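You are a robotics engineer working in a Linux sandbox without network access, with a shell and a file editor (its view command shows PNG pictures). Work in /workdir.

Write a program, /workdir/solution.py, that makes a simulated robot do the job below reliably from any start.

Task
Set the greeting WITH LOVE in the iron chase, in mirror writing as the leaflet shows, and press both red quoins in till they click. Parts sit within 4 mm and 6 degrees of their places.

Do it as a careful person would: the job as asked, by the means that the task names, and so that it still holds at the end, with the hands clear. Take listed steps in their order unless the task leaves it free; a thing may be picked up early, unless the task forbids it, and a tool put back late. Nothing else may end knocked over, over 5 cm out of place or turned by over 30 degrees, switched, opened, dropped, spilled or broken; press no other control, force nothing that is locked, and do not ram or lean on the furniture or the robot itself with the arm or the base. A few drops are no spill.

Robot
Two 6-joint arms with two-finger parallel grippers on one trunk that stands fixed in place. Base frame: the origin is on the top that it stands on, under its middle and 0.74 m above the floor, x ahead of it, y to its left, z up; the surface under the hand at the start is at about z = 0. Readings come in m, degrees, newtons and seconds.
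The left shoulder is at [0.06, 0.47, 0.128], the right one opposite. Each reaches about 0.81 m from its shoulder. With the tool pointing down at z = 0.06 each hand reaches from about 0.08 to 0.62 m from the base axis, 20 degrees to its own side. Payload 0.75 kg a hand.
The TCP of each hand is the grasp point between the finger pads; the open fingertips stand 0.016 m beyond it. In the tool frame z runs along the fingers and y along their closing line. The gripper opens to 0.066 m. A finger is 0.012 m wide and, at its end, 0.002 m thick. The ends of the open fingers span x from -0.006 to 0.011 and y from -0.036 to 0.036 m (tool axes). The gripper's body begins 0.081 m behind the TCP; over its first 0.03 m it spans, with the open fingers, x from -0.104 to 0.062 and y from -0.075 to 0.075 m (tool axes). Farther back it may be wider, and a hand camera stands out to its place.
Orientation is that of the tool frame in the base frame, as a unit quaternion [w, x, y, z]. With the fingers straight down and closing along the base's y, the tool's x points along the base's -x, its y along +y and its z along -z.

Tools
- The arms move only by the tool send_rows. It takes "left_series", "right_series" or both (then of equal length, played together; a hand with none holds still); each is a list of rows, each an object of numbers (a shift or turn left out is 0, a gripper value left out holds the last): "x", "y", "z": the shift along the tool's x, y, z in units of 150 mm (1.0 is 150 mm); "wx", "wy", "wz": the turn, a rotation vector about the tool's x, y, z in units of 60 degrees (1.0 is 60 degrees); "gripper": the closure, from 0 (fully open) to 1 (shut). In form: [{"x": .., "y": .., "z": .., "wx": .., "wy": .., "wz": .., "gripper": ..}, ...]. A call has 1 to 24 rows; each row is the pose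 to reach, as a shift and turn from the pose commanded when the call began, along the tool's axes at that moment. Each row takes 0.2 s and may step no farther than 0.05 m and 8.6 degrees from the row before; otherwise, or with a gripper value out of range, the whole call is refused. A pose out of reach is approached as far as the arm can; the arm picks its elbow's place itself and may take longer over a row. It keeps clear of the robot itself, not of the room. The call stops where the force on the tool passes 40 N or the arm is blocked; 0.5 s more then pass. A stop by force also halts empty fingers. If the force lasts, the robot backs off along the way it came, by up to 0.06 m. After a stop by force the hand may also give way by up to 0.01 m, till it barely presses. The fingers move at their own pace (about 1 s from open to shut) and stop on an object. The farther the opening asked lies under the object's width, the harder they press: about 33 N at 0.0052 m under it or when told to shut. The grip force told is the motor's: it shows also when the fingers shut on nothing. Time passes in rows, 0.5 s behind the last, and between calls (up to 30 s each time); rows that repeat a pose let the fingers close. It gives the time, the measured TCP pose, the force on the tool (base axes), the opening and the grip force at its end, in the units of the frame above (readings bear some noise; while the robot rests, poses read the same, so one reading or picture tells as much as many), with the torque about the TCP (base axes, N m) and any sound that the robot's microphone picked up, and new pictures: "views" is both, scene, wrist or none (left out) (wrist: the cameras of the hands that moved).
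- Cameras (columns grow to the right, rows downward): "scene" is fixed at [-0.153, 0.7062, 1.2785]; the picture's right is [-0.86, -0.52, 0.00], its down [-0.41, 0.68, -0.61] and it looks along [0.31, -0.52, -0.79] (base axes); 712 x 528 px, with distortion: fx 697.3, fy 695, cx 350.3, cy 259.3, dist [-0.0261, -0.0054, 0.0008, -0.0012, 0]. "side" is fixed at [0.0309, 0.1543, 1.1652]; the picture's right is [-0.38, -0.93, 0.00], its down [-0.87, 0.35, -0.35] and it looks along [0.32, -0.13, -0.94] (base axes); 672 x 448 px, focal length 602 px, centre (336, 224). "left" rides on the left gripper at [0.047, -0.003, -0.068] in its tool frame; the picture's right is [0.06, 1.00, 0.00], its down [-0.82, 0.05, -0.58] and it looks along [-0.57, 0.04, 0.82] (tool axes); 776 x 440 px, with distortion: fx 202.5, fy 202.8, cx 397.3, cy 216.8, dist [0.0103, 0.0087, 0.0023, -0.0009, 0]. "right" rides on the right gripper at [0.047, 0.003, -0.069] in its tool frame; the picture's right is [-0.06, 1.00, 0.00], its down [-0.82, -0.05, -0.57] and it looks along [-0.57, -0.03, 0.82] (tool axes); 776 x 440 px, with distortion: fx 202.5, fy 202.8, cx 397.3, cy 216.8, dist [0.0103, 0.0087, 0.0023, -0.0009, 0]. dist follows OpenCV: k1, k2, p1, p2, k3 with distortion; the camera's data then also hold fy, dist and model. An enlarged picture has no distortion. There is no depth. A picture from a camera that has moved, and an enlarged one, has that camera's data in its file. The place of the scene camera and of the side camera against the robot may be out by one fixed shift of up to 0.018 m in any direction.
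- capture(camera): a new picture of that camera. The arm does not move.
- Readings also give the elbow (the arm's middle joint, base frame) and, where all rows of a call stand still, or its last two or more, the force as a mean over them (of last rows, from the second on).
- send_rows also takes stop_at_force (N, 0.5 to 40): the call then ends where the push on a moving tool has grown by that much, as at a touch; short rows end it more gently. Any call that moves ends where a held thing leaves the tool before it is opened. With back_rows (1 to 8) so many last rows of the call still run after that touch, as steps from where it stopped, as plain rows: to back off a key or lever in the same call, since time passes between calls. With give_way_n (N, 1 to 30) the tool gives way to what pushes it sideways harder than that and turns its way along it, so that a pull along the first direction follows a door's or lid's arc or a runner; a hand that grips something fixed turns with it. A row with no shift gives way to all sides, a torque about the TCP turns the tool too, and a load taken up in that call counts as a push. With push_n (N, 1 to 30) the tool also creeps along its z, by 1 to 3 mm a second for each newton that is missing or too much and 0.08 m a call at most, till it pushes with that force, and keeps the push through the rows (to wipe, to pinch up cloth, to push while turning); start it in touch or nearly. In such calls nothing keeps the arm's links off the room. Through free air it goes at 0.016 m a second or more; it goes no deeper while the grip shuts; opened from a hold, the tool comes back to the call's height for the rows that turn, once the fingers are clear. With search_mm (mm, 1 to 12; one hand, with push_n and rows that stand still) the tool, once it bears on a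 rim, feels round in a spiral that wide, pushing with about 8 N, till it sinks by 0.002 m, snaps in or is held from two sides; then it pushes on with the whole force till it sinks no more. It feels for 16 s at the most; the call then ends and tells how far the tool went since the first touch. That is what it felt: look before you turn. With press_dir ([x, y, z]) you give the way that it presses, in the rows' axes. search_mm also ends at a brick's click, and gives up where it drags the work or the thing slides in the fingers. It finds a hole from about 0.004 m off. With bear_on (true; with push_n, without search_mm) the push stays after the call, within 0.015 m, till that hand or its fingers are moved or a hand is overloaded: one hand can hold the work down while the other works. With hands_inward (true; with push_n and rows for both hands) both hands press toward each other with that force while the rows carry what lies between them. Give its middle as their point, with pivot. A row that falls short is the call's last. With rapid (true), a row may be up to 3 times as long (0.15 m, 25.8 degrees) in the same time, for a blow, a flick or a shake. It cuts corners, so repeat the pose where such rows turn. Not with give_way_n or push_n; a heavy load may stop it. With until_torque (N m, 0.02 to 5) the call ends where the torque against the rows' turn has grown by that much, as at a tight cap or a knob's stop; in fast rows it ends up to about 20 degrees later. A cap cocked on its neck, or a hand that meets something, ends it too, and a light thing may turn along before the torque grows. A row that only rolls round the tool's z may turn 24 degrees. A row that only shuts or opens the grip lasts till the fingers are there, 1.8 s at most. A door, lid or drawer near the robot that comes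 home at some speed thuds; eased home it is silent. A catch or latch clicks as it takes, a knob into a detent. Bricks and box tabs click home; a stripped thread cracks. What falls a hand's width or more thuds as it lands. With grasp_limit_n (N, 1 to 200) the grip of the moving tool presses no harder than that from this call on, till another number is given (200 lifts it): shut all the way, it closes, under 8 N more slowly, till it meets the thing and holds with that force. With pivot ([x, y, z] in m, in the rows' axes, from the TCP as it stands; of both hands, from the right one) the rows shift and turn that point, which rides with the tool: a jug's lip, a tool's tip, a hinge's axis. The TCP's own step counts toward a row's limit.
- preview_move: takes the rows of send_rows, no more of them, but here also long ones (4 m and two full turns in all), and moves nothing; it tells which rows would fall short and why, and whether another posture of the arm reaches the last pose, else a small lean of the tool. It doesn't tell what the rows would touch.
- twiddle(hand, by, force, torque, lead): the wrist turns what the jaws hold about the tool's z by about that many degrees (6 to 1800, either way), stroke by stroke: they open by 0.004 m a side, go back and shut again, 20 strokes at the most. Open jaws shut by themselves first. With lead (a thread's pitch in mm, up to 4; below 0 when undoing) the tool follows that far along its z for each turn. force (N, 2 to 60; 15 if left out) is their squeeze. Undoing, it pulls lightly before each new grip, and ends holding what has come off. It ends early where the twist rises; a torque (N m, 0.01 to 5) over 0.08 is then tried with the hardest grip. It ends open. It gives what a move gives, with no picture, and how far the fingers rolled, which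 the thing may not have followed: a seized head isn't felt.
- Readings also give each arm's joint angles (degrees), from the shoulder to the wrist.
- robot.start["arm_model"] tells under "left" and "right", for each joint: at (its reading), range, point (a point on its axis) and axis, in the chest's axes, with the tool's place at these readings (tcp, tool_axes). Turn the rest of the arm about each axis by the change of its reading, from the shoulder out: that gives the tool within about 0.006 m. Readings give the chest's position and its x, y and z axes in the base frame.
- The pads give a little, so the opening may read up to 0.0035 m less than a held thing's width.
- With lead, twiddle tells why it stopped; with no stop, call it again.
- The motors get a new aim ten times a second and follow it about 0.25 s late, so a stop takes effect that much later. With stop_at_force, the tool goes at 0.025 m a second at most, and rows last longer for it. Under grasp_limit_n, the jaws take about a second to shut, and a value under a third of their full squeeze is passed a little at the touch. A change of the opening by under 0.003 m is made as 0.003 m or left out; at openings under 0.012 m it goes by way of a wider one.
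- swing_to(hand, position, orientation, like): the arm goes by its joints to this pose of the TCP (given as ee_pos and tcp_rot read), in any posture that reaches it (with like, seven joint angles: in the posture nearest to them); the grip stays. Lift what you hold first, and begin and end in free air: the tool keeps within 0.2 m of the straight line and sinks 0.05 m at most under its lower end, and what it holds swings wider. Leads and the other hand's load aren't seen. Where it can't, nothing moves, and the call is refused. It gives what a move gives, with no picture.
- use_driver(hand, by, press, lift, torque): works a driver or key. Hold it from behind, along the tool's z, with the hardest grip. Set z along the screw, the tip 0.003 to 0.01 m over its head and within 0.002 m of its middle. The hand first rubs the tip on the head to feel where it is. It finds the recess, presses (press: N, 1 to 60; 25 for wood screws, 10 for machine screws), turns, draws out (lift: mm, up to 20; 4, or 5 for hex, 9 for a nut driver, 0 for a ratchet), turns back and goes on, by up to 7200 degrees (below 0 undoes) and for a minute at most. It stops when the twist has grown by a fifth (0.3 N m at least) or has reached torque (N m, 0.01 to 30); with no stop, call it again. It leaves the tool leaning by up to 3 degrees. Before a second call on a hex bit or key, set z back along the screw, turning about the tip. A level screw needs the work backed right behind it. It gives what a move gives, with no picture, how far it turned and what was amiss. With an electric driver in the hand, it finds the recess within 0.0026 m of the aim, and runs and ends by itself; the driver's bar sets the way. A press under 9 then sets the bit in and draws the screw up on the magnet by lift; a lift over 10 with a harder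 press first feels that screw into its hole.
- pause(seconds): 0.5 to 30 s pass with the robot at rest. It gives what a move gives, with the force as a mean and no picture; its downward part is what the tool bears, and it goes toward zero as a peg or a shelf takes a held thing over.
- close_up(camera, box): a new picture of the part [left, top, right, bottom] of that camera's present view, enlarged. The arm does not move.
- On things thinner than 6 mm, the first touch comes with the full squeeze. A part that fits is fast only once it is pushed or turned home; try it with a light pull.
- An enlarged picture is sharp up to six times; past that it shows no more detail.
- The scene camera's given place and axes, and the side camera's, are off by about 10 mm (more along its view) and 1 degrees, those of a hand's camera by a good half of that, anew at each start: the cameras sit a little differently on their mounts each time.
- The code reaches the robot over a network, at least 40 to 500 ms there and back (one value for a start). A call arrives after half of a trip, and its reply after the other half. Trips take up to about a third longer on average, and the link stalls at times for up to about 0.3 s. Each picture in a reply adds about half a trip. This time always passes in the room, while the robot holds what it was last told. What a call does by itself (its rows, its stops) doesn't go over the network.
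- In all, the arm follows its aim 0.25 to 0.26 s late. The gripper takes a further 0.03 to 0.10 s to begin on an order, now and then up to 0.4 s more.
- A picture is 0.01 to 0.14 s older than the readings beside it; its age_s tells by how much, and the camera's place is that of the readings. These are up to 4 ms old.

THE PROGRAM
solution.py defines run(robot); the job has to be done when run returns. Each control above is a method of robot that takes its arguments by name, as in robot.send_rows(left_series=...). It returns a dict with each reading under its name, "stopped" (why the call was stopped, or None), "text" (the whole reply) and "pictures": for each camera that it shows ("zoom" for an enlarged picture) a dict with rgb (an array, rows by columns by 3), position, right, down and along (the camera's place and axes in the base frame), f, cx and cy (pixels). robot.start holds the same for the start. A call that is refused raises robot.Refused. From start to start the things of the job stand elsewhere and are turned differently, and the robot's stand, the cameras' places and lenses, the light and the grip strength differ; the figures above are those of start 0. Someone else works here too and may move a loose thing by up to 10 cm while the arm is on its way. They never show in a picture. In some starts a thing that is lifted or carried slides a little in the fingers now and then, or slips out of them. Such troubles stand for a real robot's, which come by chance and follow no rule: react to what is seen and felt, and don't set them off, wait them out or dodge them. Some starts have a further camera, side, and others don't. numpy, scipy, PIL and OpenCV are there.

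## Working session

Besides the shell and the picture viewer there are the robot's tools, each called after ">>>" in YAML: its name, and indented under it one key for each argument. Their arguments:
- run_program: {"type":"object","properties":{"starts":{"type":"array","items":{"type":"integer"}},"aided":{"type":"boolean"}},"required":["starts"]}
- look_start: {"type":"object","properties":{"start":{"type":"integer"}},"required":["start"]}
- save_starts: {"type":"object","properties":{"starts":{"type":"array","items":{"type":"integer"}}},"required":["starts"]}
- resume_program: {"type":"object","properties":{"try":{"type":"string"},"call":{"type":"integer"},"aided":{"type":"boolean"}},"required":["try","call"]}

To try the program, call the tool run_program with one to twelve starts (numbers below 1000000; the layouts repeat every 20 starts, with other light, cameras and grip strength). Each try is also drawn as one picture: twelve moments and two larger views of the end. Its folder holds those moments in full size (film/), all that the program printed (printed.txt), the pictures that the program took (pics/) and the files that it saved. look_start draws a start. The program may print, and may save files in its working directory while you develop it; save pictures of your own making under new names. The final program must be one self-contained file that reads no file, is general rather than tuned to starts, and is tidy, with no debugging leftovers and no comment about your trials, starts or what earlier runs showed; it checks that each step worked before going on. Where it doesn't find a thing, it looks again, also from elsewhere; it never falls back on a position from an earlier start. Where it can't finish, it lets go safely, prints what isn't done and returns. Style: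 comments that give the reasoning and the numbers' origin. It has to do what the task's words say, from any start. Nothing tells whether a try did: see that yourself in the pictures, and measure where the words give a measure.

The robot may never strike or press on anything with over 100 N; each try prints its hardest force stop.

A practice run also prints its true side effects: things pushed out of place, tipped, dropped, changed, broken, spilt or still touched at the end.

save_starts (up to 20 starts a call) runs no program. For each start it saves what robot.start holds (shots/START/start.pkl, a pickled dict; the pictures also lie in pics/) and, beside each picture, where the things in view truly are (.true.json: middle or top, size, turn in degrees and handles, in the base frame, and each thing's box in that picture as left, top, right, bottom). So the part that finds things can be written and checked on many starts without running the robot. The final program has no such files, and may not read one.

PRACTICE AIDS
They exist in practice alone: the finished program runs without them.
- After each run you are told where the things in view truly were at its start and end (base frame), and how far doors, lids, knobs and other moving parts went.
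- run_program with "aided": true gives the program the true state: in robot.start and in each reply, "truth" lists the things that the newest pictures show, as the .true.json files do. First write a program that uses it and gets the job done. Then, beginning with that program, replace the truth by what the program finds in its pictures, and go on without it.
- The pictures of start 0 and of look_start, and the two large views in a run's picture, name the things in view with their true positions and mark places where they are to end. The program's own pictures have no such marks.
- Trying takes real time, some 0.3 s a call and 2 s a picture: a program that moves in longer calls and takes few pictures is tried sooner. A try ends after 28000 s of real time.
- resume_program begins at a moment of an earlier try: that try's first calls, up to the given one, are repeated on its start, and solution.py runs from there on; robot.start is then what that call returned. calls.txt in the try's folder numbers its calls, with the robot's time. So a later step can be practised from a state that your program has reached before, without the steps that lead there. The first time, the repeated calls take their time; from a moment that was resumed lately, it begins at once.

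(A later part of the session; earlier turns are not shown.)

```bash
cd /workdir && cat src/p7_job.py
```

```text
# ---------------------------------------------------------------- the job

class Slot:
    """Where a part belongs, and the way in.

    The gaps are about 1 mm, no more than the arm's accuracy. So a part goes in tilted, its
    low corner first, and is then pushed lightly against the wall that this corner belongs at.
    """

    def __init__(self, shape, x, side):
        self.shape, self.side = shape, side
        self.thing, self.locked = None, False       # what is set here; whether it has clicked
        self.place = pose((x, 0 if shape is BAR else side * ROW, FLOOR))
        self.corner = shape.high * (1, -side, 0)
        self.wall = apply(self.place, self.corner) + ((1.1, -0.55, 0) if shape is BAR else (0, -side * 0.57, 0))
        # Steps: the corner's x, y and z from the wall, roll and pitch in degrees, push in N.
        # Allowed misses, in mm and degrees, are what a seated part can show to the camera.
        if shape is BAR:
            steps = [(-3.5, 3.5, 26, 14, 0, 0, 0, 0), (-3.5, 3.5, 5.7, 14, 3, 0, 0, 0),
                     (0, 3.5, 5.7, 14, 3, 1.5, 0, 0), (0, 3.5, 3.6, 14, -0.5, 1, 0, -2),
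                     (0, 0, 3.2, 14, -0.3, 1, -2.5, -1), (0, 0, 0, 0, 0, 0, -1, -2.5)]
            allowed = 2, 1.4, 4, 6, 2, 1
        elif shape is QUOIN:
            # No room to stay off the last block: meet it above the rim and slide down along it.
            steps = [(-4, 3.5, 28, 10, 0, 0, 0, 0), (-4, 3.5, 14, 10, 0, 0, 0, 0),
                     (0, 3.5, 14, 10, 0, 2.5, 0, 0), (0, 3.5, 6.5, 10, 0, 2, 0, 0),
                     (0, 0, 6.5, 10, 0, 2, -2, 0), (0, 0, 0, 0, 0, 1, -1.2, -2.5)]
            allowed = 4, 2, 4, 4, 4, 4.5
        else:
            steps = [(-4, 3.5, 28, 10, 0, 0, 0, 0), (-4, 3.5, 6.5, 10, 0, 0, 0, 0),
                     (-4, 0, 6.5, 10, 0, 0, -2, 0), (-4, 0, 0, 0, 0, 0, -1.2, -2.5)]
            allowed = 2.8, 2, 4, 7, 7, 4.5
        self.steps = np.array(steps) * (1, side, 1, side * DEG, DEG, 1, side, 1)
        self.allowed = np.array(allowed) * (1, 1, 1, DEG, DEG, DEG)

    def way(self, step):
        """The part's pose in the chase at one step of the way in."""
        return pose(self.wall + step[:3], turn(step[4] * Y) @ turn(step[3] * X)) @ pose(-self.corner)

    def miss(self, frame):
        """How far the top of a part with this pose in the chase is from its place: shift and turn."""
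        if self.shape.symmetric and frame[0, 0] < 0:
            frame = frame @ HALF_TURN
        top = pose(self.shape.size * Z)
        return twist_of(inv(self.place @ top) @ frame @ top)

    def holds(self, frame):
        return (np.abs(self.miss(frame)) < self.allowed).all()


def make_slots():
    """The leaflet's order: the bar, the two rows from the end without marks, the quoins."""
    slots = [Slot(BAR, 0, 1)]
    for side, names in ((1, ('W', 'I', 'T', 'H', 'hexagon')), (-1, ('heart', 'L', 'O', 'V', 'E'))):
        edge = END
        for name in names:
            slots.append(Slot(BLOCKS[name], edge - BLOCKS[name].size[0] / 2, side))
            edge -= BLOCKS[name].size[0]
    # A quoin has 3 mm of play between the last block and the rim.
    return slots + [Slot(QUOIN, edge - QUOIN.high[0], side) for side in (1, -1)]


class Grip:
    """A way to hold a part: the tool's pose in the part's axes, and the width held.

    The fingers close along the y of the axes, come in pitched about it, and end at the tip.
    """

    def __init__(self, shape, axes, pitch, tip):
        self.tool = pose(tip, axes @ turn(pitch * Y) @ DOWN) @ pose(-FINGERTIP)
        self.width = shape.size @ np.abs(axes[:, 1])
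        self.slant = np.arccos(np.clip(-self.tool[2, 2], -1, 1))      # from straight above the sign
        # To go into the chase, the fingers must not stick out towards the block before.
        finger = apply(self.tool, FINGER_SKIN)
        self.sets = (abs(axes[1, 1]) > 0.5 and self.slant < 35 * DEG
                     and finger[finger[:, 2] < 21, 0].max() < shape.high[0] + 1)


def make_grips(shape):
    """(cost, grip) for all ways to hold a part; off its middle costs more."""
    grips = []
    closings = [turn(angle * DEG * axis) for angle, axis in ((0, Z), (180, Z), (90, Z), (-90, Z), (90, X), (-90, X))]
    for axes, pitch in itertools.product(closings[:2 if shape is BAR else 6], np.arange(-180, 180, 15) * DEG):
        along, _, up = (axes * np.minimum(shape.size @ np.abs(axes) / 2 - 7, 25)).T
        if axes[2, 2] > 0.5 and abs(pitch) < 35 * DEG:
            # The tips stay 3 mm above the rim and the bar when the part is seated.
            middle = Z * ({BAR: 4.5, QUOIN: 14.5}.get(shape, 14) + 4 * abs(np.sin(pitch)))
            shifts = 0 * X, along, -along
        else:
            middle, shifts = shape.middle, (0 * X, along, -along, up, -up)
        grips += [(norm(shift) / 5, Grip(shape, axes, pitch, middle + shift)) for shift in shifts]
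    return grips


def face_down(frame):
    """By how many quarter turns a thing is from upright."""
    return round(tilt_of(frame) / (np.pi / 2))


def ways_to_lie(frame):
    """The axes, but for yaw, to put a thing down with: a quarter turn nearer upright, else as it lies."""
    up = nearest_axis(frame[2, :3])
    same = turn(np.pi * X) if up[2] < 0 else turn(np.cross(up, Z) * np.pi / 2)
    sides = [turn(side * np.pi / 2) for side in (Y, -Y, X, -X)]
    return [sides if up[2] < 0 else [np.eye(3)], [same]][:1 + (up[2] < 1)]


BACK = 45               # the hand looks, comes in and leaves from this far back along its fingers
FLATTEST = 63 * DEG     # leaning more than this, the gripper's body meets the table


class Job:
    def __init__(self, robot):
        self.robot, self.arm = robot, Arm(robot)
        self.table, self.slots = Table(self.arm), make_slots()
        self.grips = {shape: make_grips(shape) for shape in (BAR, QUOIN, *BLOCKS.values())}
        self.failed = []        # grips that went wrong with the present part
        self.taken_from = None
        self.amiss = []         # slots whose parts the last look did not find in place

    # Planning

    def fits(self, tool, opening, boxes):
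        """The hand's least gap on its way in to this pose; None if the arm can't do it."""
        if any(self.arm.solve(tool @ pose(-back * Z)) is None for back in (0, BACK)):
            return None
        skin = hand_skin(opening)
        way_in = np.concatenate([skin - back * Z for back in (0, 12, BACK)])
        return room(apply(tool, way_in), [box for box in boxes if room(tool[None, :3, 3], [box]) < 250])

    def options(self, thing, frame, wanted=lambda grip: True):
        """Yield (cost, grip, opening) for the ways to take a thing that has this pose, best first.

        A cost of 1 stands for 15 degrees of lean, one of 6 for the risk of a detour.
        """
        boxes, found = self.table.obstacles(but=thing), []
        for cost, grip in self.grips[thing.shape]:
            tool = frame @ grip.tool
            lean = np.arccos(np.clip(-tool[2, 2], -1, 1))
            if lean > FLATTEST or not wanted(grip):
                continue
            cost += lean / (15 * DEG) + 8 * self.failed.count(grip)
            for play in (7, 4.5, 2.5):
                opening = grip.width + 2 * play
                gap = self.fits(tool, opening, boxes)
                if gap is None:
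                    break
                berth = self.table.berth(apply(tool, hand_skin(opening)))
                if gap > -1 and berth > -35:
                    # Under 4 mm, room beside the part and beside its neighbours both count.
                    total = cost + 2.5 * max(0, 4 - gap) + 1.5 * max(0, 5 - play) + 0.1 * max(0, -berth)
                    found += [(total + extra, grip, opening, berth, spare)
                              for extra, spare in ((0, 5), (7, 1.5))[:1 + (berth < 10)]]
                if gap > 4 and berth > 10:
                    break
        for cost, grip, opening, berth, spare in sorted(found, key=lambda option: option[0])[:120]:
            if berth < 25 and abs(opening - self.arm.opening) > 3:
                self.arm.set_opening(opening)       # the robot judges by the fingers as they stand
            if self.table.permits(frame @ grip.tool @ pose(-BACK * Z), frame @ grip.tool, spare=spare):
                yield cost, grip, opening

    def setting_hold(self, slot, hold):
        """The part's pose in the hand (if symmetric, the better of two) that lets it go in."""
        choices = []
        for choice in (hold, hold @ HALF_TURN)[:1 + slot.shape.symmetric]:
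            tools = [self.table.chase @ slot.way(step) @ inv(choice) for step in slot.steps[[0, -1]]]
            postures = [self.arm.solve(tool) for tool in tools + [tools[1] @ pose(-BACK * Z)]]
            if all(q is not None and abs(q[5]) < 165 * DEG for q in postures) and \
                    room(apply(tools[1], BODY_SKIN), self.table.fixtures) > 12:
                choices.append((abs(postures[0][5]), choice))
        return min(choices, key=lambda entry: entry[0], default=(0, None))[1]

    def direct(self, thing, frame, slot):
        """The best option that also brings the part into its slot; its cost is infinite if none does."""
        def wanted(grip):
            return grip.sets and self.setting_hold(slot, inv(grip.tool)) is not None

        return next(self.options(thing, frame, wanted), (np.inf, None, None))

    def promising(self, thing, frame, slot):
        """Whether a part with this pose could be set, or else be turned by a quarter towards upright."""
        if face_down(frame) == 0:
            return self.direct(thing, frame, slot)[0] < 3
        steepest = (face_down(frame) * 90 - 40) * DEG
        return next(self.options(thing, frame, lambda grip: grip.slant < steepest), [np.inf])[0] < 5

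    def detour(self, thing, slot):
        """(grip, opening, pose) to put a part down where it can be taken better."""
        arm, table = self.arm, self.table
        table.green = greenery(table.look_over([(360, 60), (360, 12)]))
        spots, boxes = table.free_spots(thing.middle()), table.obstacles(but=thing)
        for attitudes in ways_to_lie(thing.frame):
            def turns_it(grip):
                return any((axes @ grip.tool[:3, 2])[2] < -np.cos(FLATTEST) for axes in attitudes)

            options, plans = list(itertools.islice(self.options(thing, thing.frame, turns_it), 20)), []
            for (rank, spot), axes, yaw in itertools.product(enumerate(spots), attitudes, np.arange(0, 360, 30) * DEG):
                frame = resting(thing.shape, spot, turn(yaw * Z) @ axes)
                for cost, grip, opening in options:
                    tool = frame @ grip.tool
                    if tool[2, 2] < -np.cos(FLATTEST) and (self.fits(tool, opening, boxes) or 0) > 3:
                        swing = np.abs(arm.solve(tool) - arm.solve(thing.frame @ grip.tool))[3:].sum()
                        height = thing.shape.size @ np.abs(axes[2])     # the lower, the more surely it stands
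                        plans.append((cost + rank / 2 + swing / 3 + height / 10, grip, opening, frame))
                        break
            for _, grip, opening, frame in sorted(plans, key=lambda plan: plan[0])[:30]:
                if self.promising(thing, frame, slot):
                    return grip, opening, frame
        raise Trouble('no way to take hold of it')

    # Handling

    def sight(self, thing):
        """(score, pose) of a part as it shows from just above its grip."""
        view = photograph(self.arm, thing.corners(), 14)
        if thing.shape is not QUOIN:
            # From here only one end of the bar shows, which tells little of its length or slope.
            doubt = (0.5, 4, 3, 0.02, 0.002, 0.05) if thing.shape is BAR else NEARLY_KNOWN
            return settle(view, thing.shape, thing.frame, doubt, known=True)
        if unit(view.camera()[:3, 3] - thing.middle())[2] < 0.7:
            # From under 45 degrees, neither its distance nor its way up can be judged.
            middle = pose(thing.middle())
            return match_quoin(view, [middle @ pose(rotation=turn(yaw * DEG * Z)) @ inv(middle) @ thing.frame
                                      for yaw in (0, 3, -3, 6, -6)])
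        score, frame = self.table.find_quoin(view, thing.middle())
        if score < QUOIN.least:
            return score, thing.frame
        # Which way up a quoin is shows poorly, so only a clearly better view may correct that.
        if frame[:3, 2] @ thing.frame[:3, 2] < -0.5:
            if score > thing.score + 0.05:
                thing.frame, thing.score, thing.fresh = frame, score, True
                raise Trouble('it lies the other way up')
            frame = frame @ ROLL_OVER
        return score, frame if frame[:3, 0] @ thing.frame[:3, 0] > 0 else frame @ HALF_TURN

    def aim(self, thing, grip, opening):
        """Bring the hand just above its grip, and correct that by what it sees from there."""
        table = self.table
        for _ in range(3):
            table.travel(thing.frame @ grip.tool @ pose(-BACK * Z), opening)
            score, frame = self.sight(thing)
            change = twist_of(inv(thing.frame) @ frame)
            LOG('take', thing.shape.name, grip.tool[:3, 1], round(grip.slant / DEG), apply(grip.tool, FINGERTIP), opening, score, change / U6)
            # More than a view's error means that it has been moved, and its neighbours are not known.
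            if score < thing.shape.least or norm(change[:3]) > 12 or norm(change[3:]) > 20 * DEG:
                break
            thing.frame, goal = frame, frame @ grip.tool
            if not table.permits(goal @ pose(-BACK * Z), goal, spare=1):
                thing.fresh = True
                raise Trouble('that grip is out of reach')
            if norm(change[:3]) < 4 and norm(change[3:]) < 5 * DEG:
                return goal
        raise Trouble('it is no longer as it was seen')

    def take(self, thing, grip, opening):
        """Grip a part and lift it just clear of the other things."""
        arm, table = self.arm, self.table
        self.failed.append(grip)
        goal = self.aim(thing, grip, opening)
        frame = self.taken_from = thing.frame
        TRUTH(self, thing)
        # The aim is made exact while the tips are still above the part.
        arm.move(goal @ pose(-16 * Z), pace=10)
        arm.trim(goal @ pose(-16 * Z), 0.6)
        arm.move(goal, pace=6)
        arm.trim(goal, 1.3)
        LOG('down', apply(inv(goal) @ arm.tool(), FINGERTIP) - FINGERTIP, arm.reply['right_force'])
        if norm(apply(arm.tool(), FINGERTIP) - apply(goal, FINGERTIP)) > 3.5:
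            raise Trouble('the fingers did not get round it')
        arm.set_opening(0)
        if arm.opening < 5 and thing.shape is BAR:
            # Rolled over in a notch, it looks higher than it is, and the tips slide over it.
            arm.set_opening(opening)
            arm.move(goal @ pose(7 * Z), pace=4, free=False)
            arm.set_opening(0)
        hold = inv(arm.tool()) @ frame
< truncated lines 277-305 >
... pace=6, free=False)
        self.let_go()

    def stage(self, thing, slot):
        """Move a part to a free place on the mat from which it can be set."""
        grip, opening, frame = self.detour(thing, slot)
        self.take(thing, grip, opening)
        self.put_down(frame)
        thing.fresh = thing.shape is QUOIN      # a new look would lose which way up it is

    def measure_held(self):
        """Where the part sits in the fingers now, for it may have slid or swung between the pads."""
        table = self.table
        shape, expected = table.held.shape, self.arm.tool() @ table.hold
        view = photograph(self.arm, apply(expected, shape.corners), 16)
        doubt = {BAR: (1, 0.8, 3, 0.03, 0.01, 0.02),
                 QUOIN: (3, 0.8, 5, 0.02, 0.02, 0.02)}.get(shape, (3, 0.8, 4, 0.04, 0.1, 0.04))
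        wide = (5,) * (shape is QUOIN)
        if shape is QUOIN:      # only its ends tell how far off it is, so the pads' mask must not cover them
            view.opening += 14
        slides = [0 * Z, -4 * Z, -8 * Z] + [5 * X, -5 * X] * (shape is not BAR)
        fits = [refit(view, shape, expected @ pose(slide), doubt, wide=wide, known=True) for slide in slides]
        # Of two fits that are about as good, the one that has moved less is likelier.
        score, frame = max(fits, key=lambda entry: entry[0] - 0.01 * norm((entry[1] - expected)[:3, 3]))
        LOG('held', score, twist_of(inv(expected) @ frame) / U6)
        if score < shape.least:
            raise Trouble('it is not seen in the fingers')
        table.hold = inv(self.arm.tool()) @ frame

    def insert(self, slot):
        """Carry the held part over its slot, measure both, and feel it home. False if it sticks."""
        arm, table = self.arm, self.table
        hold = self.setting_hold(slot, table.hold)
        if hold is None:
            raise Trouble('it can not be set from this grip')
        table.hold = hold

        def tool_at(step):
            return table.chase @ slot.way(step) @ inv(table.hold)

        def push(steps):
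            arm.drive([arm.posture(tool_at(step), table.chase[:3, :3] @ step[5:]) for step in steps],
                      pace=2.5, free=False)
            return slot.miss(inv(table.chase) @ arm.tool() @ table.hold)

        table.travel(pose(8 * Z) @ tool_at(slot.steps[0]))
        before = table.chase
        if not table.track_chase(photograph(arm, apply(table.chase, CHASE.corners))):
            raise Trouble('the chase is no longer where it was')
        LOG('chase', twist_of(inv(before) @ table.chase) / U6)
        self.measure_held()
        TRUTH(self, table.held)
        arm.move(tool_at(slot.steps[0]), pace=8)
        arm.trim(tool_at(slot.steps[0]), 0.6, apply(table.hold, slot.corner))
        miss = push(slot.steps[1:])
        LOG('in', miss / U6, arm.reply['right_force'])
        if miss[2] > 3.5:       # on the rim or the bar it would stand 9 mm high or more
            arm.move(pose(30 * Z) @ arm.tool(), pace=6, free=False)
            return False
        if isinstance(slot.shape, Block):
            miss = push(np.array([(0, 0.3 * slot.side, 0.5, 0, 0, 3, 0, 0)]))    # close up the row
            LOG('slid', miss / U6, arm.reply['right_force'])
        self.let_go()
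        return True

    def seated(self, thing, slot, view):
        """Whether the view shows a part in its slot. The chase must have been tracked in it."""
        table = self.table
        if thing.shape is BAR:
            # Between the rows hardly an edge of it shows, but it has nowhere to go: its colour will do.
            line = apply(table.chase @ slot.place, np.linspace(-80, 80, 17)[:, None] * X + BAR.size * Z)
            return (view.warmth_at(line) > 0.55).mean() > 0.5
        tilt = 0.01 if thing.shape is QUOIN else 0.1
        score, frame = refit(view, thing.shape, thing.frame, (3, 3, 3, tilt, tilt, 0.05), table.covers(thing))
        LOG('seated', thing.shape.name, score, slot.miss(inv(table.chase) @ frame) / U6)
        # Seen from one side, a block wedged askew can pass for a level one at a glance.
        if score < (QUOIN.least if thing.shape is QUOIN else SURE):
            return False
        thing.frame = frame
        return slot.holds(inv(table.chase) @ frame)

    def check(self, thing, slot):
        """Look whether a part that was just let go lies in its slot."""
        table = self.table
        if thing.shape is BAR:
            view = table.look_at_chase()
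            seen = table.track_chase(view) and table.measure_bar(thing, view)
            LOG('bar', slot.miss(inv(table.chase) @ thing.frame) / U6)
            return seen and slot.holds(inv(table.chase) @ thing.frame)
        view = photograph(self.arm, apply(table.chase, CHASE.corners))
        table.track_chase(view)
        return self.seated(thing, slot, view)

    def press(self, slot):
        """Push a quoin down with shut fingers, harder and harder until it clicks."""
        arm, table, quoin = self.arm, self.table, slot.thing
        top, boxes = apply(quoin.frame, QUOIN.size * Z), table.obstacles(quoin)
        tools = [pose(top, table.chase[:3, :3] @ turn(quarter * np.pi / 2 * Z) @ turn(pitch * DEG * Y) @ DOWN)
                 @ pose(-FINGERTIP) for pitch in (0, 15, -15, 30, -30) for quarter in range(4)]
        tool = next((tool for tool in tools if (self.fits(tool, 0, boxes) or 0) > 2 and table.permits(tool)), None)
        if tool is None:
            raise Trouble('no room to press it')
        table.travel(pose(BACK * Z) @ tool, 0)
        arm.move(pose(8 * Z) @ tool, pace=10)
        arm.trim(pose(8 * Z) @ tool, 0.6)
        clicks, beyond = arm.clicks, 0
        # About three quarters of the force asked for arrive; the robot itself stops at 40 N.
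        # The click comes just before it is home, so the push goes on for two steps more.
        try:
            for force in (2, 8, 14, 20, 26, 32, 36, 40, 44, 48):
                arm.drive([arm.posture(tool, (0, 0, -force))], pace=4, free=False)
                LOG('press', force, apply(inv(table.chase) @ arm.tool(), FINGERTIP), arm.reply['right_force'])
                beyond += arm.clicks > clicks
                if beyond > 2 or arm.reply['right_force'][2] > 32:
                    break
            arm.drive([arm.q], free=False)
            arm.move(pose(BACK * Z) @ tool, pace=10, free=False)
        finally:
            if arm.clicks <= clicks and not beyond:     # it sits wrongly, and has to come out again
                quoin.slot = slot.thing = None

    # The whole

    def fill(self, slot):
        """One go at a slot: set its part, or at least bring it nearer to being set."""
        table = self.table
        entry = [(table.chase @ slot.place, slot.shape.low - (8, 0, 0), slot.shape.high + 15 * Z)]
        for other in table.things:
            stray = not other.slot and (other.shape is not slot.shape or other.shape is QUOIN)
            if stray and table.in_chase(other.middle()) \
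                    and room(apply(other.frame, box_skin(other.shape.low, other.shape.high, 6)), entry) < -2:
                if table.inspect(other):
                    return self.stage(other, next((s for s in self.slots if s.shape is other.shape), self.slots[1]))
                return table.forget(other)
        thing = table.locate(slot.shape)
        if slot.shape is QUOIN:
            # Its tilt can't be seen well, so one that may be tilted is first stood on the mat.
            if table.off_mat(thing.middle()) > -14 or table.in_chase(thing.middle()):
                return self.stage(thing, slot)
        if slot.shape is QUOIN or not slot.holds(inv(table.chase) @ thing.frame):
            cost, grip, opening = self.direct(thing, thing.frame, slot)
            if cost > 6 and cost >= next(self.options(thing, thing.frame), [0])[0] + 6:
                return self.stage(thing, slot)
            self.take(thing, grip, opening)
            self.failed.append(grip)
            if not any(self.insert(slot) for _ in range(3)):
                raise Trouble('it does not go in')
            if not self.check(thing, slot):
                raise Trouble('it does not lie in its place')
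        thing.slot, slot.thing = slot, thing
        TRUTH(self, thing)

    def verify(self):
        """Look over all that is set, up to four times, and return the slots that are amiss.

        These are struck off to be set anew, unless a quoin has locked them in.
        """
        amiss = [slot for slot in self.slots if slot.thing]
        for look in range(4):
            if amiss:
                view = self.table.look_at_chase(look % 2, amiss[0].place[:3, 3] * (look > 0))
                if not self.table.track_chase(view):
                    raise Trouble('the chase is no longer where it was')
                amiss = [slot for slot in amiss if not self.seated(slot.thing, slot, view)]
        locked = [slot.side for slot in self.slots if slot.locked]
        for bad in amiss:
            # What follows in the same row has to come out too, as a part goes in from that side.
            row = [slot for slot in self.slots[self.slots.index(bad):] if slot.side == bad.side]
            for slot in [bad] if bad.shape is BAR else row:
                if slot.thing and slot.side not in locked:
                    slot.thing.slot, slot.thing = None, None
        return amiss

    def free_hand(self):
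        """Get the hand clear, in step with its command, and empty."""
        arm, table = self.arm, self.table
        if table.held:
            arm.set_opening(0)
            if arm.opening < 10:        # it has slipped out, so it will lie about below
                frame = arm.tool() @ table.hold
                table.held.frame, table.held = pose((MAT_TOP - frame[2, 3]) * Z) @ frame, None
        ends = apply(table.hold, table.held.shape.corners) if table.held else [FINGERTIP]
        if apply(arm.tool(), ends)[:, 2].min() < 45:        # set type stands 39 mm high
            self.back_off()
        arm.keep_in_step()
        if table.held:
            self.put_down(self.resting_place())

    def resting_place(self):
        """Where to leave what is in the hand: on bare mat and upright if it can be, else where it was."""
        table, boxes = self.table, self.table.obstacles()
        for axes, spot, yaw in itertools.product((np.eye(3), ways_to_lie(self.taken_from)[-1][0]),
                                                 table.free_spots(self.arm.tool()[:3, 3]), np.arange(0, 360, 30) * DEG):
            frame = resting(table.held.shape, spot, turn(yaw * Z) @ axes)
            tool = frame @ inv(table.hold)
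            if (self.fits(tool, self.arm.opening + 11, boxes) or 0) > 3 and table.way_to(table.lifted(tool, 48)):
                return frame
        return self.taken_from

    def recover(self, thorough):
        """After a mishap, free the hand and make sure of the chase, or of the whole table."""
        table = self.table
        self.free_hand()
        if table.ready and (thorough or not table.track_chase(table.look_at_chase())):
            views = table.survey()
            self.verify()
            table.take_stock(views)

    def step(self):
        """Do the next thing that is needed. True once there is nothing more to do."""
        if not self.table.ready:
            return self.table.explore()
        slot = next((slot for slot in self.slots if not slot.thing or slot.shape is QUOIN and not slot.locked), None)
        if slot is None:
            self.amiss = self.verify()
            return self.arm.clicks >= 2     # a catch may have let go meanwhile
        if slot.thing:
            self.verify()       # the last chance, as the quoin locks its row
            if slot.thing:
                self.press(slot)
        elif slot.shape is not QUOIN or self.slots[-2].thing or not self.verify():      # the type is checked first
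            self.fill(slot)

    def progress(self):
        """Count what is done. The quoins are pressed in turn, so the clicks tell which are home."""
        for rank, slot in enumerate(self.slots[-2:]):
            slot.locked = bool(slot.thing) and self.arm.clicks > rank
        return self.table.ready + sum(bool(slot.thing) + slot.locked for slot in self.slots)

    def work(self):
        """Step on while there is progress; each stage may take twenty goes."""
        self.park_left()
        best = goes = mishaps = 0
        shaken = True       # the command is unknown at the start, as after a mishap
        while goes < 20:
            try:
                if shaken:
                    self.recover(thorough=mishaps % 3 == 2)
                    shaken = False
                if self.step():
                    return
            except (Trouble, self.robot.Refused, ValueError, cv2.error) as trouble:     # also a useless picture
                LOG('TROUBLE', repr(trouble))
                print('Trying again:', trouble)
                shaken, mishaps = True, mishaps + 1
            goes += 1
            if self.progress() > best:
                best, goes, mishaps, self.failed = self.progress(), 0, 0, []
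        raise Trouble('no headway')

    def withdraw(self):
        """Leave off with an empty hand that touches nothing; this too may take a few goes."""
        for _ in range(3):
            try:
                return self.free_hand()
            except (Trouble, self.robot.Refused) as trouble:
                print('While letting go:', trouble)

    def undone(self):
        """What is left to do, in words."""
        self.progress()
        left = []
        for slot in self.slots:
            name = slot.shape.name
            if slot.shape is QUOIN:
                name += ' of WITH' if slot.side > 0 else ' of LOVE'
            if not slot.thing:
                left.append(f'the {name} is not set')
            elif slot.shape is QUOIN and not slot.locked:
                left.append(f'the {name} has not clicked')
            elif slot in self.amiss:
                left.append(f'the {name} is not seen in its place')
        return left

    def park_left(self):
        """Take the idle left hand to its own side if it starts over the work."""
        start = self.robot.start
        place = np.array(start['left_ee_pos'])
        if place[1] < 0.3:      # the work reaches to y = 0.2 m; the goal lies ahead of the left shoulder
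            w, x, y, z = start['left_tcp_rot']
            shift = Rotation.from_quat([x, y, z, w]).inv().apply((0.33, 0.47, 0.28) - place) / 0.15
            self.robot.send_rows(left_series=[dict(zip('xyz', (shift * k / 16).tolist())) for k in range(1, 17)])


def run(robot):
    job = Job(robot)
    try:
        job.work()
    except (Trouble, robot.Refused) as trouble:
        print('Giving up:', trouble)
        job.withdraw()
    undone = job.undone()
    print('Not done: ' + '; '.join(undone) if undone else 'Done: the greeting is set and both quoins have clicked.')
```

```bash
cd /workdir && sed -n 274,308p src/p7_job.py; cat src/p5_find.py
```

```text
            arm.move(goal @ pose(7 * Z), pace=4, free=False)
            arm.set_opening(0)
        hold = inv(arm.tool()) @ frame
        LOG('gripped', arm.opening, grip.width, twist_of(grip.tool @ hold) / U6)
        if not -4.5 < arm.opening - grip.width < 2:     # the pads give by up to 3.5 mm
            arm.set_opening(opening)
            raise Trouble('the grip has the wrong width')
        # Closing centres the part between the pads and squares it to them.
        slip = twist_of(hold @ grip.tool) * (1, 0, 1, 0, 1, 0)
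        table.held, table.hold = thing, twist(slip) @ inv(grip.tool)
        arm.move(table.lifted(arm.tool(), max(12, CARRY - thing.corners()[:, 2].min())), pace=12)
        self.failed.pop()

    def let_go(self):
        """Stop pushing, open by 5 mm a side, and draw back along the fingers."""
        arm, table = self.arm, self.table
        arm.drive([arm.q], free=False)
        table.held.frame, table.held = arm.tool() @ table.hold, None
        arm.set_opening(arm.opening + 11)
        self.back_off()

    def back_off(self):
        """Draw empty fingers back along themselves if the arm can; else go up."""
        goal = self.arm.tool() @ pose(-BACK * Z)
        if self.table.held or self.arm.solve(goal) is None or not self.table.permits(goal):
            goal = self.table.lifted(self.arm.tool(), BACK)
        self.arm.move(goal, pace=10, free=False)

    def put_down(self, frame):
        tool = frame @ inv(self.table.hold)
        self.table.travel(self.table.lifted(tool, 48))
        self.arm.drive([self.arm.posture(tool, (0, 0, -1))], pace=6, free=False)
        self.let_go()

    def stage(self, thing, slot):
# ---------------------------------------------------------------- finding things

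SIGN_HEIGHT = 29    # between that of a sign on the mat and one on the bare table
NEARLY_KNOWN = (5, 5, 5, 0.15, 0.15, 0.15)      # how far a pose from an earlier view may be out
FOUND, SURE = 0.78, 0.85        # a block's score from which it is noted, and above any chance likeness


def edge_hits(view, mask, edges, to_camera, reach):
    """Search across each visible model edge, up to `reach` mm, for the edge in the picture."""
    facing = (unit(inv(to_camera)[:3, 3] - edges[:, :3]) * edges[:, 6:9]).sum(1)
    pixels = view.pixels(apply(to_camera, edges[:, :3]))
    column, row = np.clip(pixels, 0, (view.width - 1, view.height - 1)).astype(int).T
    use = (facing > edges[:, 12]) & (facing <= edges[:, 13]) & (mask[row, column] > 0)
    if reach > 1.5:         # far from the answer, only edges with a colour cue can be trusted
        use &= edges[:, 9:12].any(1)
    if use.sum() < 4:
        return None
    edges, pixels = edges[use], pixels[use]
    points, cue = edges[:, :3], edges[:, 9:12]
    along, outward = (view.pixels(apply(to_camera, points + 0.1 * edges[:, k:k + 3])) - pixels for k in (3, 6))
    normal = unit(along)[:, ::-1] * (1, -1)
    normal *= np.sign((normal * outward).sum(1, keepdims=True))
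    scale = np.median(apply(to_camera, points)[:, 2]) / view.f      # mm a pixel
    radius = max(2.0, reach / scale)
    stride = max(0.5, radius / 16)
    steps = np.arange(-int(radius / stride) - 1, int(radius / stride) + 2) * stride
    lines = pixels[:, None] + steps[:, None] * normal[:, None]
    colours = np.mean([view.sample(view.rgb, lines + k * unit(along)[:, None]) for k in (-2, 0, 2)], 0)
    slope = np.gradient(colours, axis=1)
    fall = -(np.gradient(np.log(colours + 4), axis=1) * cue[:, None]).sum(2)
    if reach > 1.5:
        strength, least, plenty = fall / stride, 0.015, 0.06
    else:
        strength, least, plenty = norm(slope, axis=2) / stride * (fall >= 0), 1.2, 8.0
    before, at, after = strength[:, :-2], strength[:, 1:-1], strength[:, 2:]
    # Among clear edges the nearest wins.
    merit = ((at >= before) & (at > after) & (at > least)) * at / (at + plenty)
    best = (merit * np.exp(-0.5 * (steps[1:-1] / radius) ** 2)).argmax(1)
    pick = np.arange(len(best)), best
    offset = steps[1:-1][best] + stride * 0.5 * (before - after)[pick] / ((before - 2 * at + after)[pick] - 1e-9)
    found = merit[pick] > 0
    target = (pixels * normal).sum(1) + offset
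    return points[found], normal[found], target[found], scale, len(points)


def fit(view, shape, start, doubt, reaches, covers=()):
    """Move a thing's pose until its edges lie on those in the view.

    `doubt` is how far `start` may be out, in the thing's own axes. Returns the pose, the
    share of its visible edges that were met, and the information matrix of the result.
    """
    frame, share = start, 0.0
    prior = information = np.diag(1 / np.array(doubt, float) ** 2)
    mask, from_base = view.clear(covers), inv(view.camera())
    for reach in reaches:
        hits = edge_hits(view, mask, shape.edges_from(inv(from_base @ frame)[:3, 3]), from_base @ frame, reach)
        if hits is None:
            continue
        points, normal, target, scale, sought = hits
        noise = 0.15 + 0.6 * scale      # the model's own error, and the pixels'
        for _ in range(3):
            to_camera = from_base @ frame
            seen = apply(to_camera, points)
            miss = (target - (view.pixels(seen) * normal).sum(1)) * scale
            across = np.c_[normal, -(normal * seen[:, :2]).sum(1) / seen[:, 2]]
            across = across @ to_camera[:3, :3] * (view.f * scale / seen[:, 2:])
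            slope = np.c_[across, np.cross(points, across)]
            weight = 1 / (1 + (miss / max(reach / 4, 0.7 * noise)) ** 2) / (2 * noise) ** 2
            information = prior + slope.T * weight @ slope
            pull = slope.T * weight @ miss - prior @ twist_of(inv(start) @ frame)
            frame = frame @ twist(np.linalg.solve(information, pull))
        share = (np.abs(miss) < noise).sum() / max(sought, 30)
    return frame, share, information


def flattened(view, plane, step, window, covers=()):
    """The view laid flat on a plane: its colours' logs, their mask, and each cell's place."""
    xs, ys = (np.arange(low, high, step) for low, high in zip(*window))
    places = apply(plane, np.stack([*np.meshgrid(xs, ys), np.zeros((len(ys), len(xs)))], -1))
    seen = apply(inv(view.camera()), places)
    pixels = view.pixels(seen)
    valid = (view.sample(view.clear(covers), pixels) > 0) & (seen[..., 2] > 1)
    blur = 0.4 * step * view.f / np.median(seen[valid][:, 2]) if valid.any() else 1
    return np.log(view.sample(cv2.GaussianBlur(view.rgb, (0, 0), blur), pixels) + np.float32(4)), valid, places


def overhead(view, height, step, window, covers=()):
    return flattened(view, pose(height * Z), step, window, covers)


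def around(place, distance):
    return place[:2] - distance, place[:2] + distance


def turned_grid(radius, step, yaw):
    """The cells of a square patch, in the axes of a thing that is turned by yaw."""
    ticks = np.arange(-int(radius / step), int(radius / step) + 1) * step
    return np.stack(np.meshgrid(ticks, ticks), -1) @ turn(yaw * Z)[:2, :2]


def peaks(score, least, apart):
    """Cells that are the best within `apart` cells, best first."""
    best = cv2.dilate(score, np.ones((2 * apart + 1,) * 2, np.uint8))
    cells = np.argwhere((score >= best) & (score > least))
    return [tuple(cell) for cell in cells[np.argsort(-score[tuple(cells.T)])]]


def slab_guesses(view, shape, warmth, height, window):
    """(score, pose) where a dark rectangle of the shape's size, within this range of warmth, stands out."""
    step = min(shape.size[1] / 8, 5)
    logs, valid, places = overhead(view, height, step, window)
    warm = view.warmth(logs)
    mat = logs[valid & (np.abs(warm) < MAT_WARMTH), 1]
    # Iron and walnut are darker than the mat; the table and the leaflet are far lighter.
    dark = logs[..., 1] < (np.median(mat) + 0.3 if len(mat) else np.inf)
    evidence = (2.0 * (dark & (warm > warmth[0]) & (warm < warmth[1])) - 1) * valid
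    yaws = np.arange(0, 180, 4) * DEG
    scores = []
    for yaw in yaws:
        beyond = np.abs(turned_grid(130, step, yaw)) - shape.high[:2]
        inside = (beyond < 0).all(2)
        ends, sides = ((beyond[..., k] > 3) & (beyond[..., k] < 14) & (beyond[..., 1 - k] < 0) for k in (0, 1))
        kernel = 0.5 * inside / inside.sum() - 0.25 * ends / ends.sum() - 0.25 * sides / sides.sum()
        scores.append(cv2.filter2D(evidence, -1, kernel, borderType=cv2.BORDER_CONSTANT))
    score, best = np.max(scores, 0), np.argmax(scores, 0)
    return [(score[cell], pose(places[cell] - shape.size * Z, turn(yaws[best[cell]] * Z)))
            for cell in peaks(score, 0.3, 12)[:2]]


def refit(view, shape, guess, doubt=(6, 6, 8, 0.25, 0.25, 0.3), covers=(), wide=(), known=False):
    """(score, pose) of a part near the guess. Real blocks score over 0.85, others under 0.75.

    A block whose sign does not show scores by its edges alone, if it is known to be that block.
    """
    frame, share, _ = fit(view, shape, guess, doubt, (*wide, 3, 2, 1.6, 1, 0.6), covers)
    eye = apply(inv(frame), view.camera()[:3, 3])
    if not isinstance(shape, Block):
        return share, frame
    if not shape.readable(eye):
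        return share * known, frame
    face = np.stack(np.meshgrid(np.arange(shape.low[0] + 1, shape.high[0] - 0.9, 0.7),
                                np.arange(-16, 16.1, 0.7), 21.0), -1)[:, :, 0]
    pixels = view.pixels(apply(inv(view.camera()) @ frame, face))
    shown = view.sample(view.clear(), pixels) > 0
    ink = np.max([shape.ink_at(sighted(eye, face, level)) for level in (21, 22, 23)], 0)[shown]
    logs = np.log(view.sample(view.rgb, pixels)[shown] + 4.0)
    if shown.mean() < 0.7 or ink.max() < 0.9 or ink.min() > 0.1:
        return 0.0, frame
    # Under the hand's shadow a black letter shows better by its lack of the wood's colour.
    cues = (DARK, -ORANGE) if shape.cue is DARK else (shape.cue,)
    likeness = max(np.corrcoef(ink, logs @ cue + 1e-6 * ink)[0, 1] for cue in cues)
    off_colour = [abs(np.median(view.warmth(logs[part])) - warmth) - 0.11
                  for part, warmth in ((ink < 0.15, WOOD_WARMTH), (ink > 0.85, shape.warmth))]
    # The sign hardly tells a wrong tilt from the right one; the share of edges met does.
    unmet = 0.15 * (1 - share) + 0.35 * max(0, 0.8 - share)
    return likeness - unmet - 0.8 * np.maximum(off_colour, 0).sum(), frame


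def settle(view, shape, guess, doubt, known=False):
    """The best of several refits. One view may suit a wrong tilt nearly as well, so tilts are tried."""
    top = pose(shape.size * Z)
    tilts = (0 * X, 8 * X, -8 * X, 8 * Y, -8 * Y) if isinstance(shape, Block) else [0 * X]
    return best_of(refit(view, shape, guess @ top @ pose(rotation=turn(tilt * DEG)) @ inv(top), doubt, (), wide, known)
                   for tilt in tilts for wide in ((), (5,)))


def best_of(fits):
    return max(fits, key=lambda entry: entry[0], default=(0.0, None))


class SignFinder:
    """Finds blocks by correlating a flattened view with every sign at every 10 degrees."""
    STEP, RADIUS, HALF = 1.6, 24, 15        # mm a cell; a patch's radius in mm and in cells
    # The ways a sign may face, about 22 degrees apart, down to that of a block on its side.
    ATTITUDES = [turn(k / count * 360 * DEG * Z) @ turn(tilt * DEG * Y)
                 for tilt, count in ((0, 1), (20, 6), (42, 10), (66, 14), (90, 16)) for k in range(count)]

    def __init__(self):
        self.kinds, signs, faces = [], [], []
        for block in BLOCKS.values():
            for yaw in np.arange(0, 180 if block.symmetric else 360, 10) * DEG:
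                cells = turned_grid(self.RADIUS, self.STEP, yaw)
                face = (np.abs(cells) < block.high[:2] - 0.5).all(2)
                ink = block.ink_at(cells)
                self.kinds.append((block, yaw))
                signs.append(unit(((ink - ink[face].mean()) * face).ravel()))
                faces.append(face.ravel() / np.sqrt(face.sum()))
        self.signs, self.faces = np.array(signs, np.float32).T, np.array(faces, np.float32).T

    def patches(self, logs, cue):
        dark = logs @ np.float32(cue)
        dark -= dark.mean()
        shape = (2 * self.HALF + 1,) * 2
        return dark, np.lib.stride_tricks.sliding_window_view(np.pad(dark, self.HALF, 'edge'), shape)

    def correlate(self, patches, kinds=slice(None)):
        patches, faces = patches.reshape(len(patches), -1), self.faces[:, kinds]
        # The small constant keeps plain surfaces from scoring on their grain.
        return patches @ self.signs[:, kinds] / np.sqrt(patches ** 2 @ faces ** 2 * (faces > 0).sum(0)
                                                        - (patches @ faces) ** 2 + 1.0)

    def find(self, view, window):
        """(score, pose, block) of each block that stands about level."""
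        logs, valid, places = overhead(view, SIGN_HEIGHT, self.STEP, window)
        dark, patches = self.patches(logs, (0, -0.5, -0.5))     # all signs are dark in green and blue
        lively = cv2.blur(dark ** 2, (15, 15)) - cv2.blur(dark, (15, 15)) ** 2 > 0.09 ** 2
        lively &= cv2.blur(np.float32(logs @ ORANGE > 0.15), (19, 19)) > 0.12     # wood is near
        lively &= cv2.blur(np.float32(valid), (19, 19)) > 0.85
        score = np.zeros(dark.shape, np.float32)
        cells = np.argwhere(lively)
        for batch in np.array_split(cells, len(cells) // 3000 + 1):
            if len(batch):
                score[tuple(batch.T)] = self.correlate(patches[tuple(batch.T)]).max(1)
        found = []
        for cell in peaks(score, 0.5, 7)[:25]:
            near = cells[np.abs(cells - cell).max(1) <= 4]
            scores = self.correlate(patches[tuple(near.T)])
            tried = []
            for k in np.argsort(-scores.max(0)):
                block, yaw = self.kinds[k]
                if len(tried) == 4 or scores[:, k].max() < score[cell] - 0.2:
                    break
                if any(block is other and abs(wrapped(yaw - angle)) < 25 * DEG for _, _, other, angle in tried):
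                    continue
                guess = pose(places[tuple(near[scores[:, k].argmax()])] - 22 * Z, turn(yaw * Z))
                tried.append((*refit(view, block, guess), block, yaw))
            found.append(best_of(tried)[:3])
        return [entry for entry in found if entry[0] > FOUND]

    def askew(self, view, spot, block):
        """(score, pose) of one block whose sign is near the spot, facing any way that shows it."""
        kinds = [k for k, (other, _) in enumerate(self.kinds) if other is block]
        towards = unit(view.camera()[:3, 3] - spot)
        guesses = []
        for axes in (axes for axes in self.ATTITUDES if axes[:, 2] @ towards > 0.3):
            # The sign's middle is sought within 14 mm of the spot.
            logs, _, places = flattened(view, pose(spot, axes), self.STEP, around(0 * Z, 39))
            inner = (slice(self.HALF, -self.HALF),) * 2
            scores = self.correlate(np.concatenate(self.patches(logs, block.cue)[1][inner]), kinds)
            cell, k = np.unravel_index(scores.argmax(), scores.shape)
            top = pose(places[inner].reshape(-1, 3)[cell], axes @ turn(self.kinds[kinds[k]][1] * Z))
            guesses.append((scores.max(), top @ pose(-22 * Z)))
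        guesses.sort(key=lambda entry: -entry[0])
        return best_of(refit(view, block, guess, (9, 9, 9, 0.25, 0.25, 0.3))
                       for score, guess in guesses[:7] if score > 0.5)


def ink_spots(view, window):
    """Places that may be a sign, however it is turned: thin dark strokes, or red, next to wood."""
    logs, valid, places = overhead(view, SIGN_HEIGHT, 1.6, window)
    warm = view.warmth(logs)
    strokes = cv2.morphologyEx(logs[..., 0], cv2.MORPH_BLACKHAT, np.ones((9, 9), np.uint8)) > 0.3
    ink = cv2.GaussianBlur(np.float32((strokes & (warm > 0.35) | (warm > 0.9)) & valid), (0, 0), 5)
    wood = cv2.blur(np.float32((np.abs(warm - WOOD_WARMTH) < 0.13) & ~strokes), (19, 19))
    return [places[cell] for cell in peaks(ink * (wood > 0.15), 0.12, 9)]


def wood_spots(view, window, covers):
    """Middles of the block-sized patches, outside the covers, that are more orange than their ground."""
    logs, valid, places = overhead(view, 22, 1.6, window, covers)
    orange = cv2.medianBlur(np.float32(logs @ ORANGE), 5)
    raised = cv2.morphologyEx(orange, cv2.MORPH_TOPHAT, np.ones((45, 45), np.uint8)) * valid
    spots = []
    for least in (0.1, 0.6):        # against the bare table, and against the mat
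        solid = cv2.morphologyEx(np.uint8(raised > least), cv2.MORPH_OPEN, np.ones((7, 7)))
        count, labels = cv2.connectedComponents(solid)
        for patch in (places[labels == k] for k in range(1, count)):
            # In cells of 1.6 mm: from the smallest face of the I to two blocks side by side.
            if 130 < len(patch) < 1500 and all(norm(patch.mean(0) - spot) > 4 for spot in spots):
                spots.append(patch.mean(0))
    return spots


def find_bare(view, spot, block, ground):
    """(score, pose) of a block near the spot that lies face down, or with its sign turned away."""
    eye, fits = view.camera()[:3, 3], []
    for attitude, sweep in ((180 * X, 180), (90 * X, 360), (90 * Y, 360)):
        for yaw in np.arange(0, sweep, 20) * DEG:
            axes = turn(yaw * Z) @ turn(attitude * DEG)
            level = apply(resting(block, spot, axes, ground), block.middle)[2]
            guess = resting(block, sighted(eye, spot, level), axes, ground)
            if axes[:, 2] @ (eye - spot) < 0:
                fits.append(refit(view, block, guess, (8, 8, 8, 0.2, 0.2, 0.2), wide=(6,), known=True))
    score, frame = settle(view, block, best_of(fits)[1], NEARLY_KNOWN, known=True)
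    # The upper face has to be plain, for a sign on it would be that of some other block.
    up = nearest_axis(frame[2, :3])
    face = block.middle + block.size * (up / 2 + (1 - np.abs(up)) * box_skin([-0.35] * 3, [0.35] * 3, 0.1))
    colours = view.sample(view.rgb, view.pixels(apply(inv(view.camera()) @ frame, face[None])))
    return score * (np.log(colours[..., 1] + 4.0).std() < 0.2), frame


def redness(warmth):
    return np.clip((warmth - 0.85) / 0.35, 0, 1).astype(np.float32)


def red_spots(view, window):
    """Middles of the patches that are red enough to be part of a quoin."""
    logs, valid, places = overhead(view, 25, 1.0, window)
    red = (redness(view.warmth(logs)) > 0.15) & valid
    count, labels = cv2.connectedComponents(cv2.morphologyEx(np.uint8(red), cv2.MORPH_CLOSE, np.ones((9, 9))))
    spots = [places[labels == k] for k in range(1, count)]
    return [(spot.min(0) + spot.max(0)) / 2 for spot in spots if 10 < len(spot) < 2500]


def match_quoin(view, frames):
    """(score, pose): the best of these poses of a quoin, each shifted across the line of sight.

    It goes by what shows red. Lying on a plate, that is a thin border, missing along its foot.
    """
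    step, half = 0.7, 42        # mm a cell; cells from the middle that hold a quoin however it lies
    eye, middle = view.camera()[:3, 3], apply(frames[0], QUOIN.middle)
    sight = unit(eye - middle)
    plane = pose(middle, turn(unit(np.cross(Z, sight)) * np.arccos(sight[2])))
    logs, valid, places = flattened(view, plane, step, around(0 * Z, 44))
    seen = redness(view.warmth(logs)) * valid
    body = corners((-9, -16.5, 0), (9, 16.5, 19))
    plate = np.array([(x, y, z) for x, z in ((9, 0), (9, 18), (11, 18), (11, 4)) for y in (-15, 15)], float)

    def paint(canvas, points, value):
        cells = (sighted(apply(inv(plane), eye), apply(inv(plane), points), 0)[:, :2] / step + half) * 8
        cv2.fillConvexPoly(canvas, cv2.convexHull(np.round(cells).astype(np.int32)), value, cv2.LINE_AA, 3)

    matches = []
    for frame in frames:
        red, whole = np.zeros((2, 2 * half + 1, 2 * half + 1), np.uint8)
        paint(red, apply(frame, body), 255)
        paint(whole, apply(frame, QUOIN.corners), 1)
        for side in (-1, 1):
            if apply(inv(frame), eye)[0] * side > 9:
                paint(red, apply(frame, plate * (side, 1, 1)), 0)
        red = cv2.GaussianBlur(np.float32(red), (0, 0), 0.8)
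        whole = cv2.dilate(whole, np.ones((11, 11), np.uint8)).astype(np.float32)
        energy = cv2.matchTemplate(seen ** 2, whole, cv2.TM_CCORR) + 1
        score = cv2.matchTemplate(seen, red / norm(red), cv2.TM_CCORR) / np.sqrt(energy)
        row, column = np.unravel_index(score.argmax(), score.shape)
        matches.append((score.max(), pose(places[row + half, column + half] - middle) @ frame))
    return best_of(matches)


def find_quoin(view, spot, ground):
    """(score, pose) of a quoin that rests near the spot, upright or fallen over."""
    eye = view.camera()[:3, 3]

    def rested(axes, spot):
        level = apply(resting(QUOIN, spot, axes, ground), QUOIN.middle)[2]
        return resting(QUOIN, sighted(eye, spot, level), axes, ground)

    score, frame = match_quoin(view, [rested(turn(yaw * DEG * Z) @ turn(attitude * DEG), spot)
                                      for attitude, sweep in ((0 * X, 180), (90 * X, 360), (90 * Y, 360))
                                      for yaw in range(0, sweep, 6)])
    frame = rested(frame[:3, :3], apply(frame, QUOIN.middle))
    if score > QUOIN.least and tilt_of(frame) < 45 * DEG:
        frame = refit(view, QUOIN, frame, (4, 4, 3, 0.01, 0.01, 0.2))[1]     # its tilt shows too little
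        if on_its_head(view, frame):
            return score + 0.15, frame @ ROLL_OVER      # scored up, so that no slanting view overrules it
    return score, frame


def on_its_head(view, frame):
    """The plates are 2 mm thick at a quoin's top but only 1 mm at its foot: a sharp view from above tells."""
    sight = view.camera()[:3, 3] - frame[:3, 3]
    if unit(sight)[2] < 0.75 or norm(sight) / view.f > 0.45:
        return False
    steps = np.zeros(2)
    for side in (-1, 1):
        lines = np.stack(np.meshgrid(side * np.array([9.45, 10.45, 11.6]), np.arange(-12, 13), 18), -1)[:, :, 0]
        colours = view.sample(view.rgb, view.pixels(apply(inv(view.camera()) @ frame, lines))).mean(0)
        steps += norm(np.diff(np.log(colours + 4), axis=0), axis=1)
    return steps[0] > max(2.2 * steps[1], 0.8)


def calibrate(arm, sightings, chase):
    """Fit the arm's errors so that all sightings show one chase, lying level on the mat.

    A sighting is (posture, chase in the camera's axes, its information). Returns the chase
    and the root mean square of what is left unexplained, in standard deviations.
    """
    # Expected sizes of the errors. A waist offset would only turn the whole scene.
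    doubt = np.r_[np.array([0.01, 1, 1, 4, 3, 4]) * DEG, 4, 4, 7, [0.6 * DEG] * 3,
                  np.array([0.001, 0.05, 0.1, 0.3, 0.4, 0.001]) * DEG, [0.5 * DEG] * 2, 1]
    # Readings are rounded, so no sighting counts as better than 0.25 mm and 0.1 degrees.
    floor = np.diag([0.25] * 3 + [0.1 * DEG] * 3) ** 2
    whiten = [np.linalg.cholesky(inv(inv(information) + floor)).T for _, _, information in sightings]

    def level(values):
        return pose((*values[21:23], MAT_TOP), turn(values[23] * Z))

    def misses(values):
        arm.errors = values[:21]
        view = [white @ twist_of(inv(arm.tool(q) @ arm.mount() @ seen) @ level(values))
                for (q, seen, _), white in zip(sightings, whiten)]
        return np.r_[np.concatenate(view), values[:21] / doubt]

    start = np.r_[arm.errors, chase[:2, 3], yaw_of(chase)]
    result = least_squares(misses, start, x_scale=np.r_[doubt, 5, 5, 0.05], loss='soft_l1', f_scale=2)
    arm.errors = result.x[:21]
    return level(result.x), np.sqrt(np.mean(result.fun ** 2))
```

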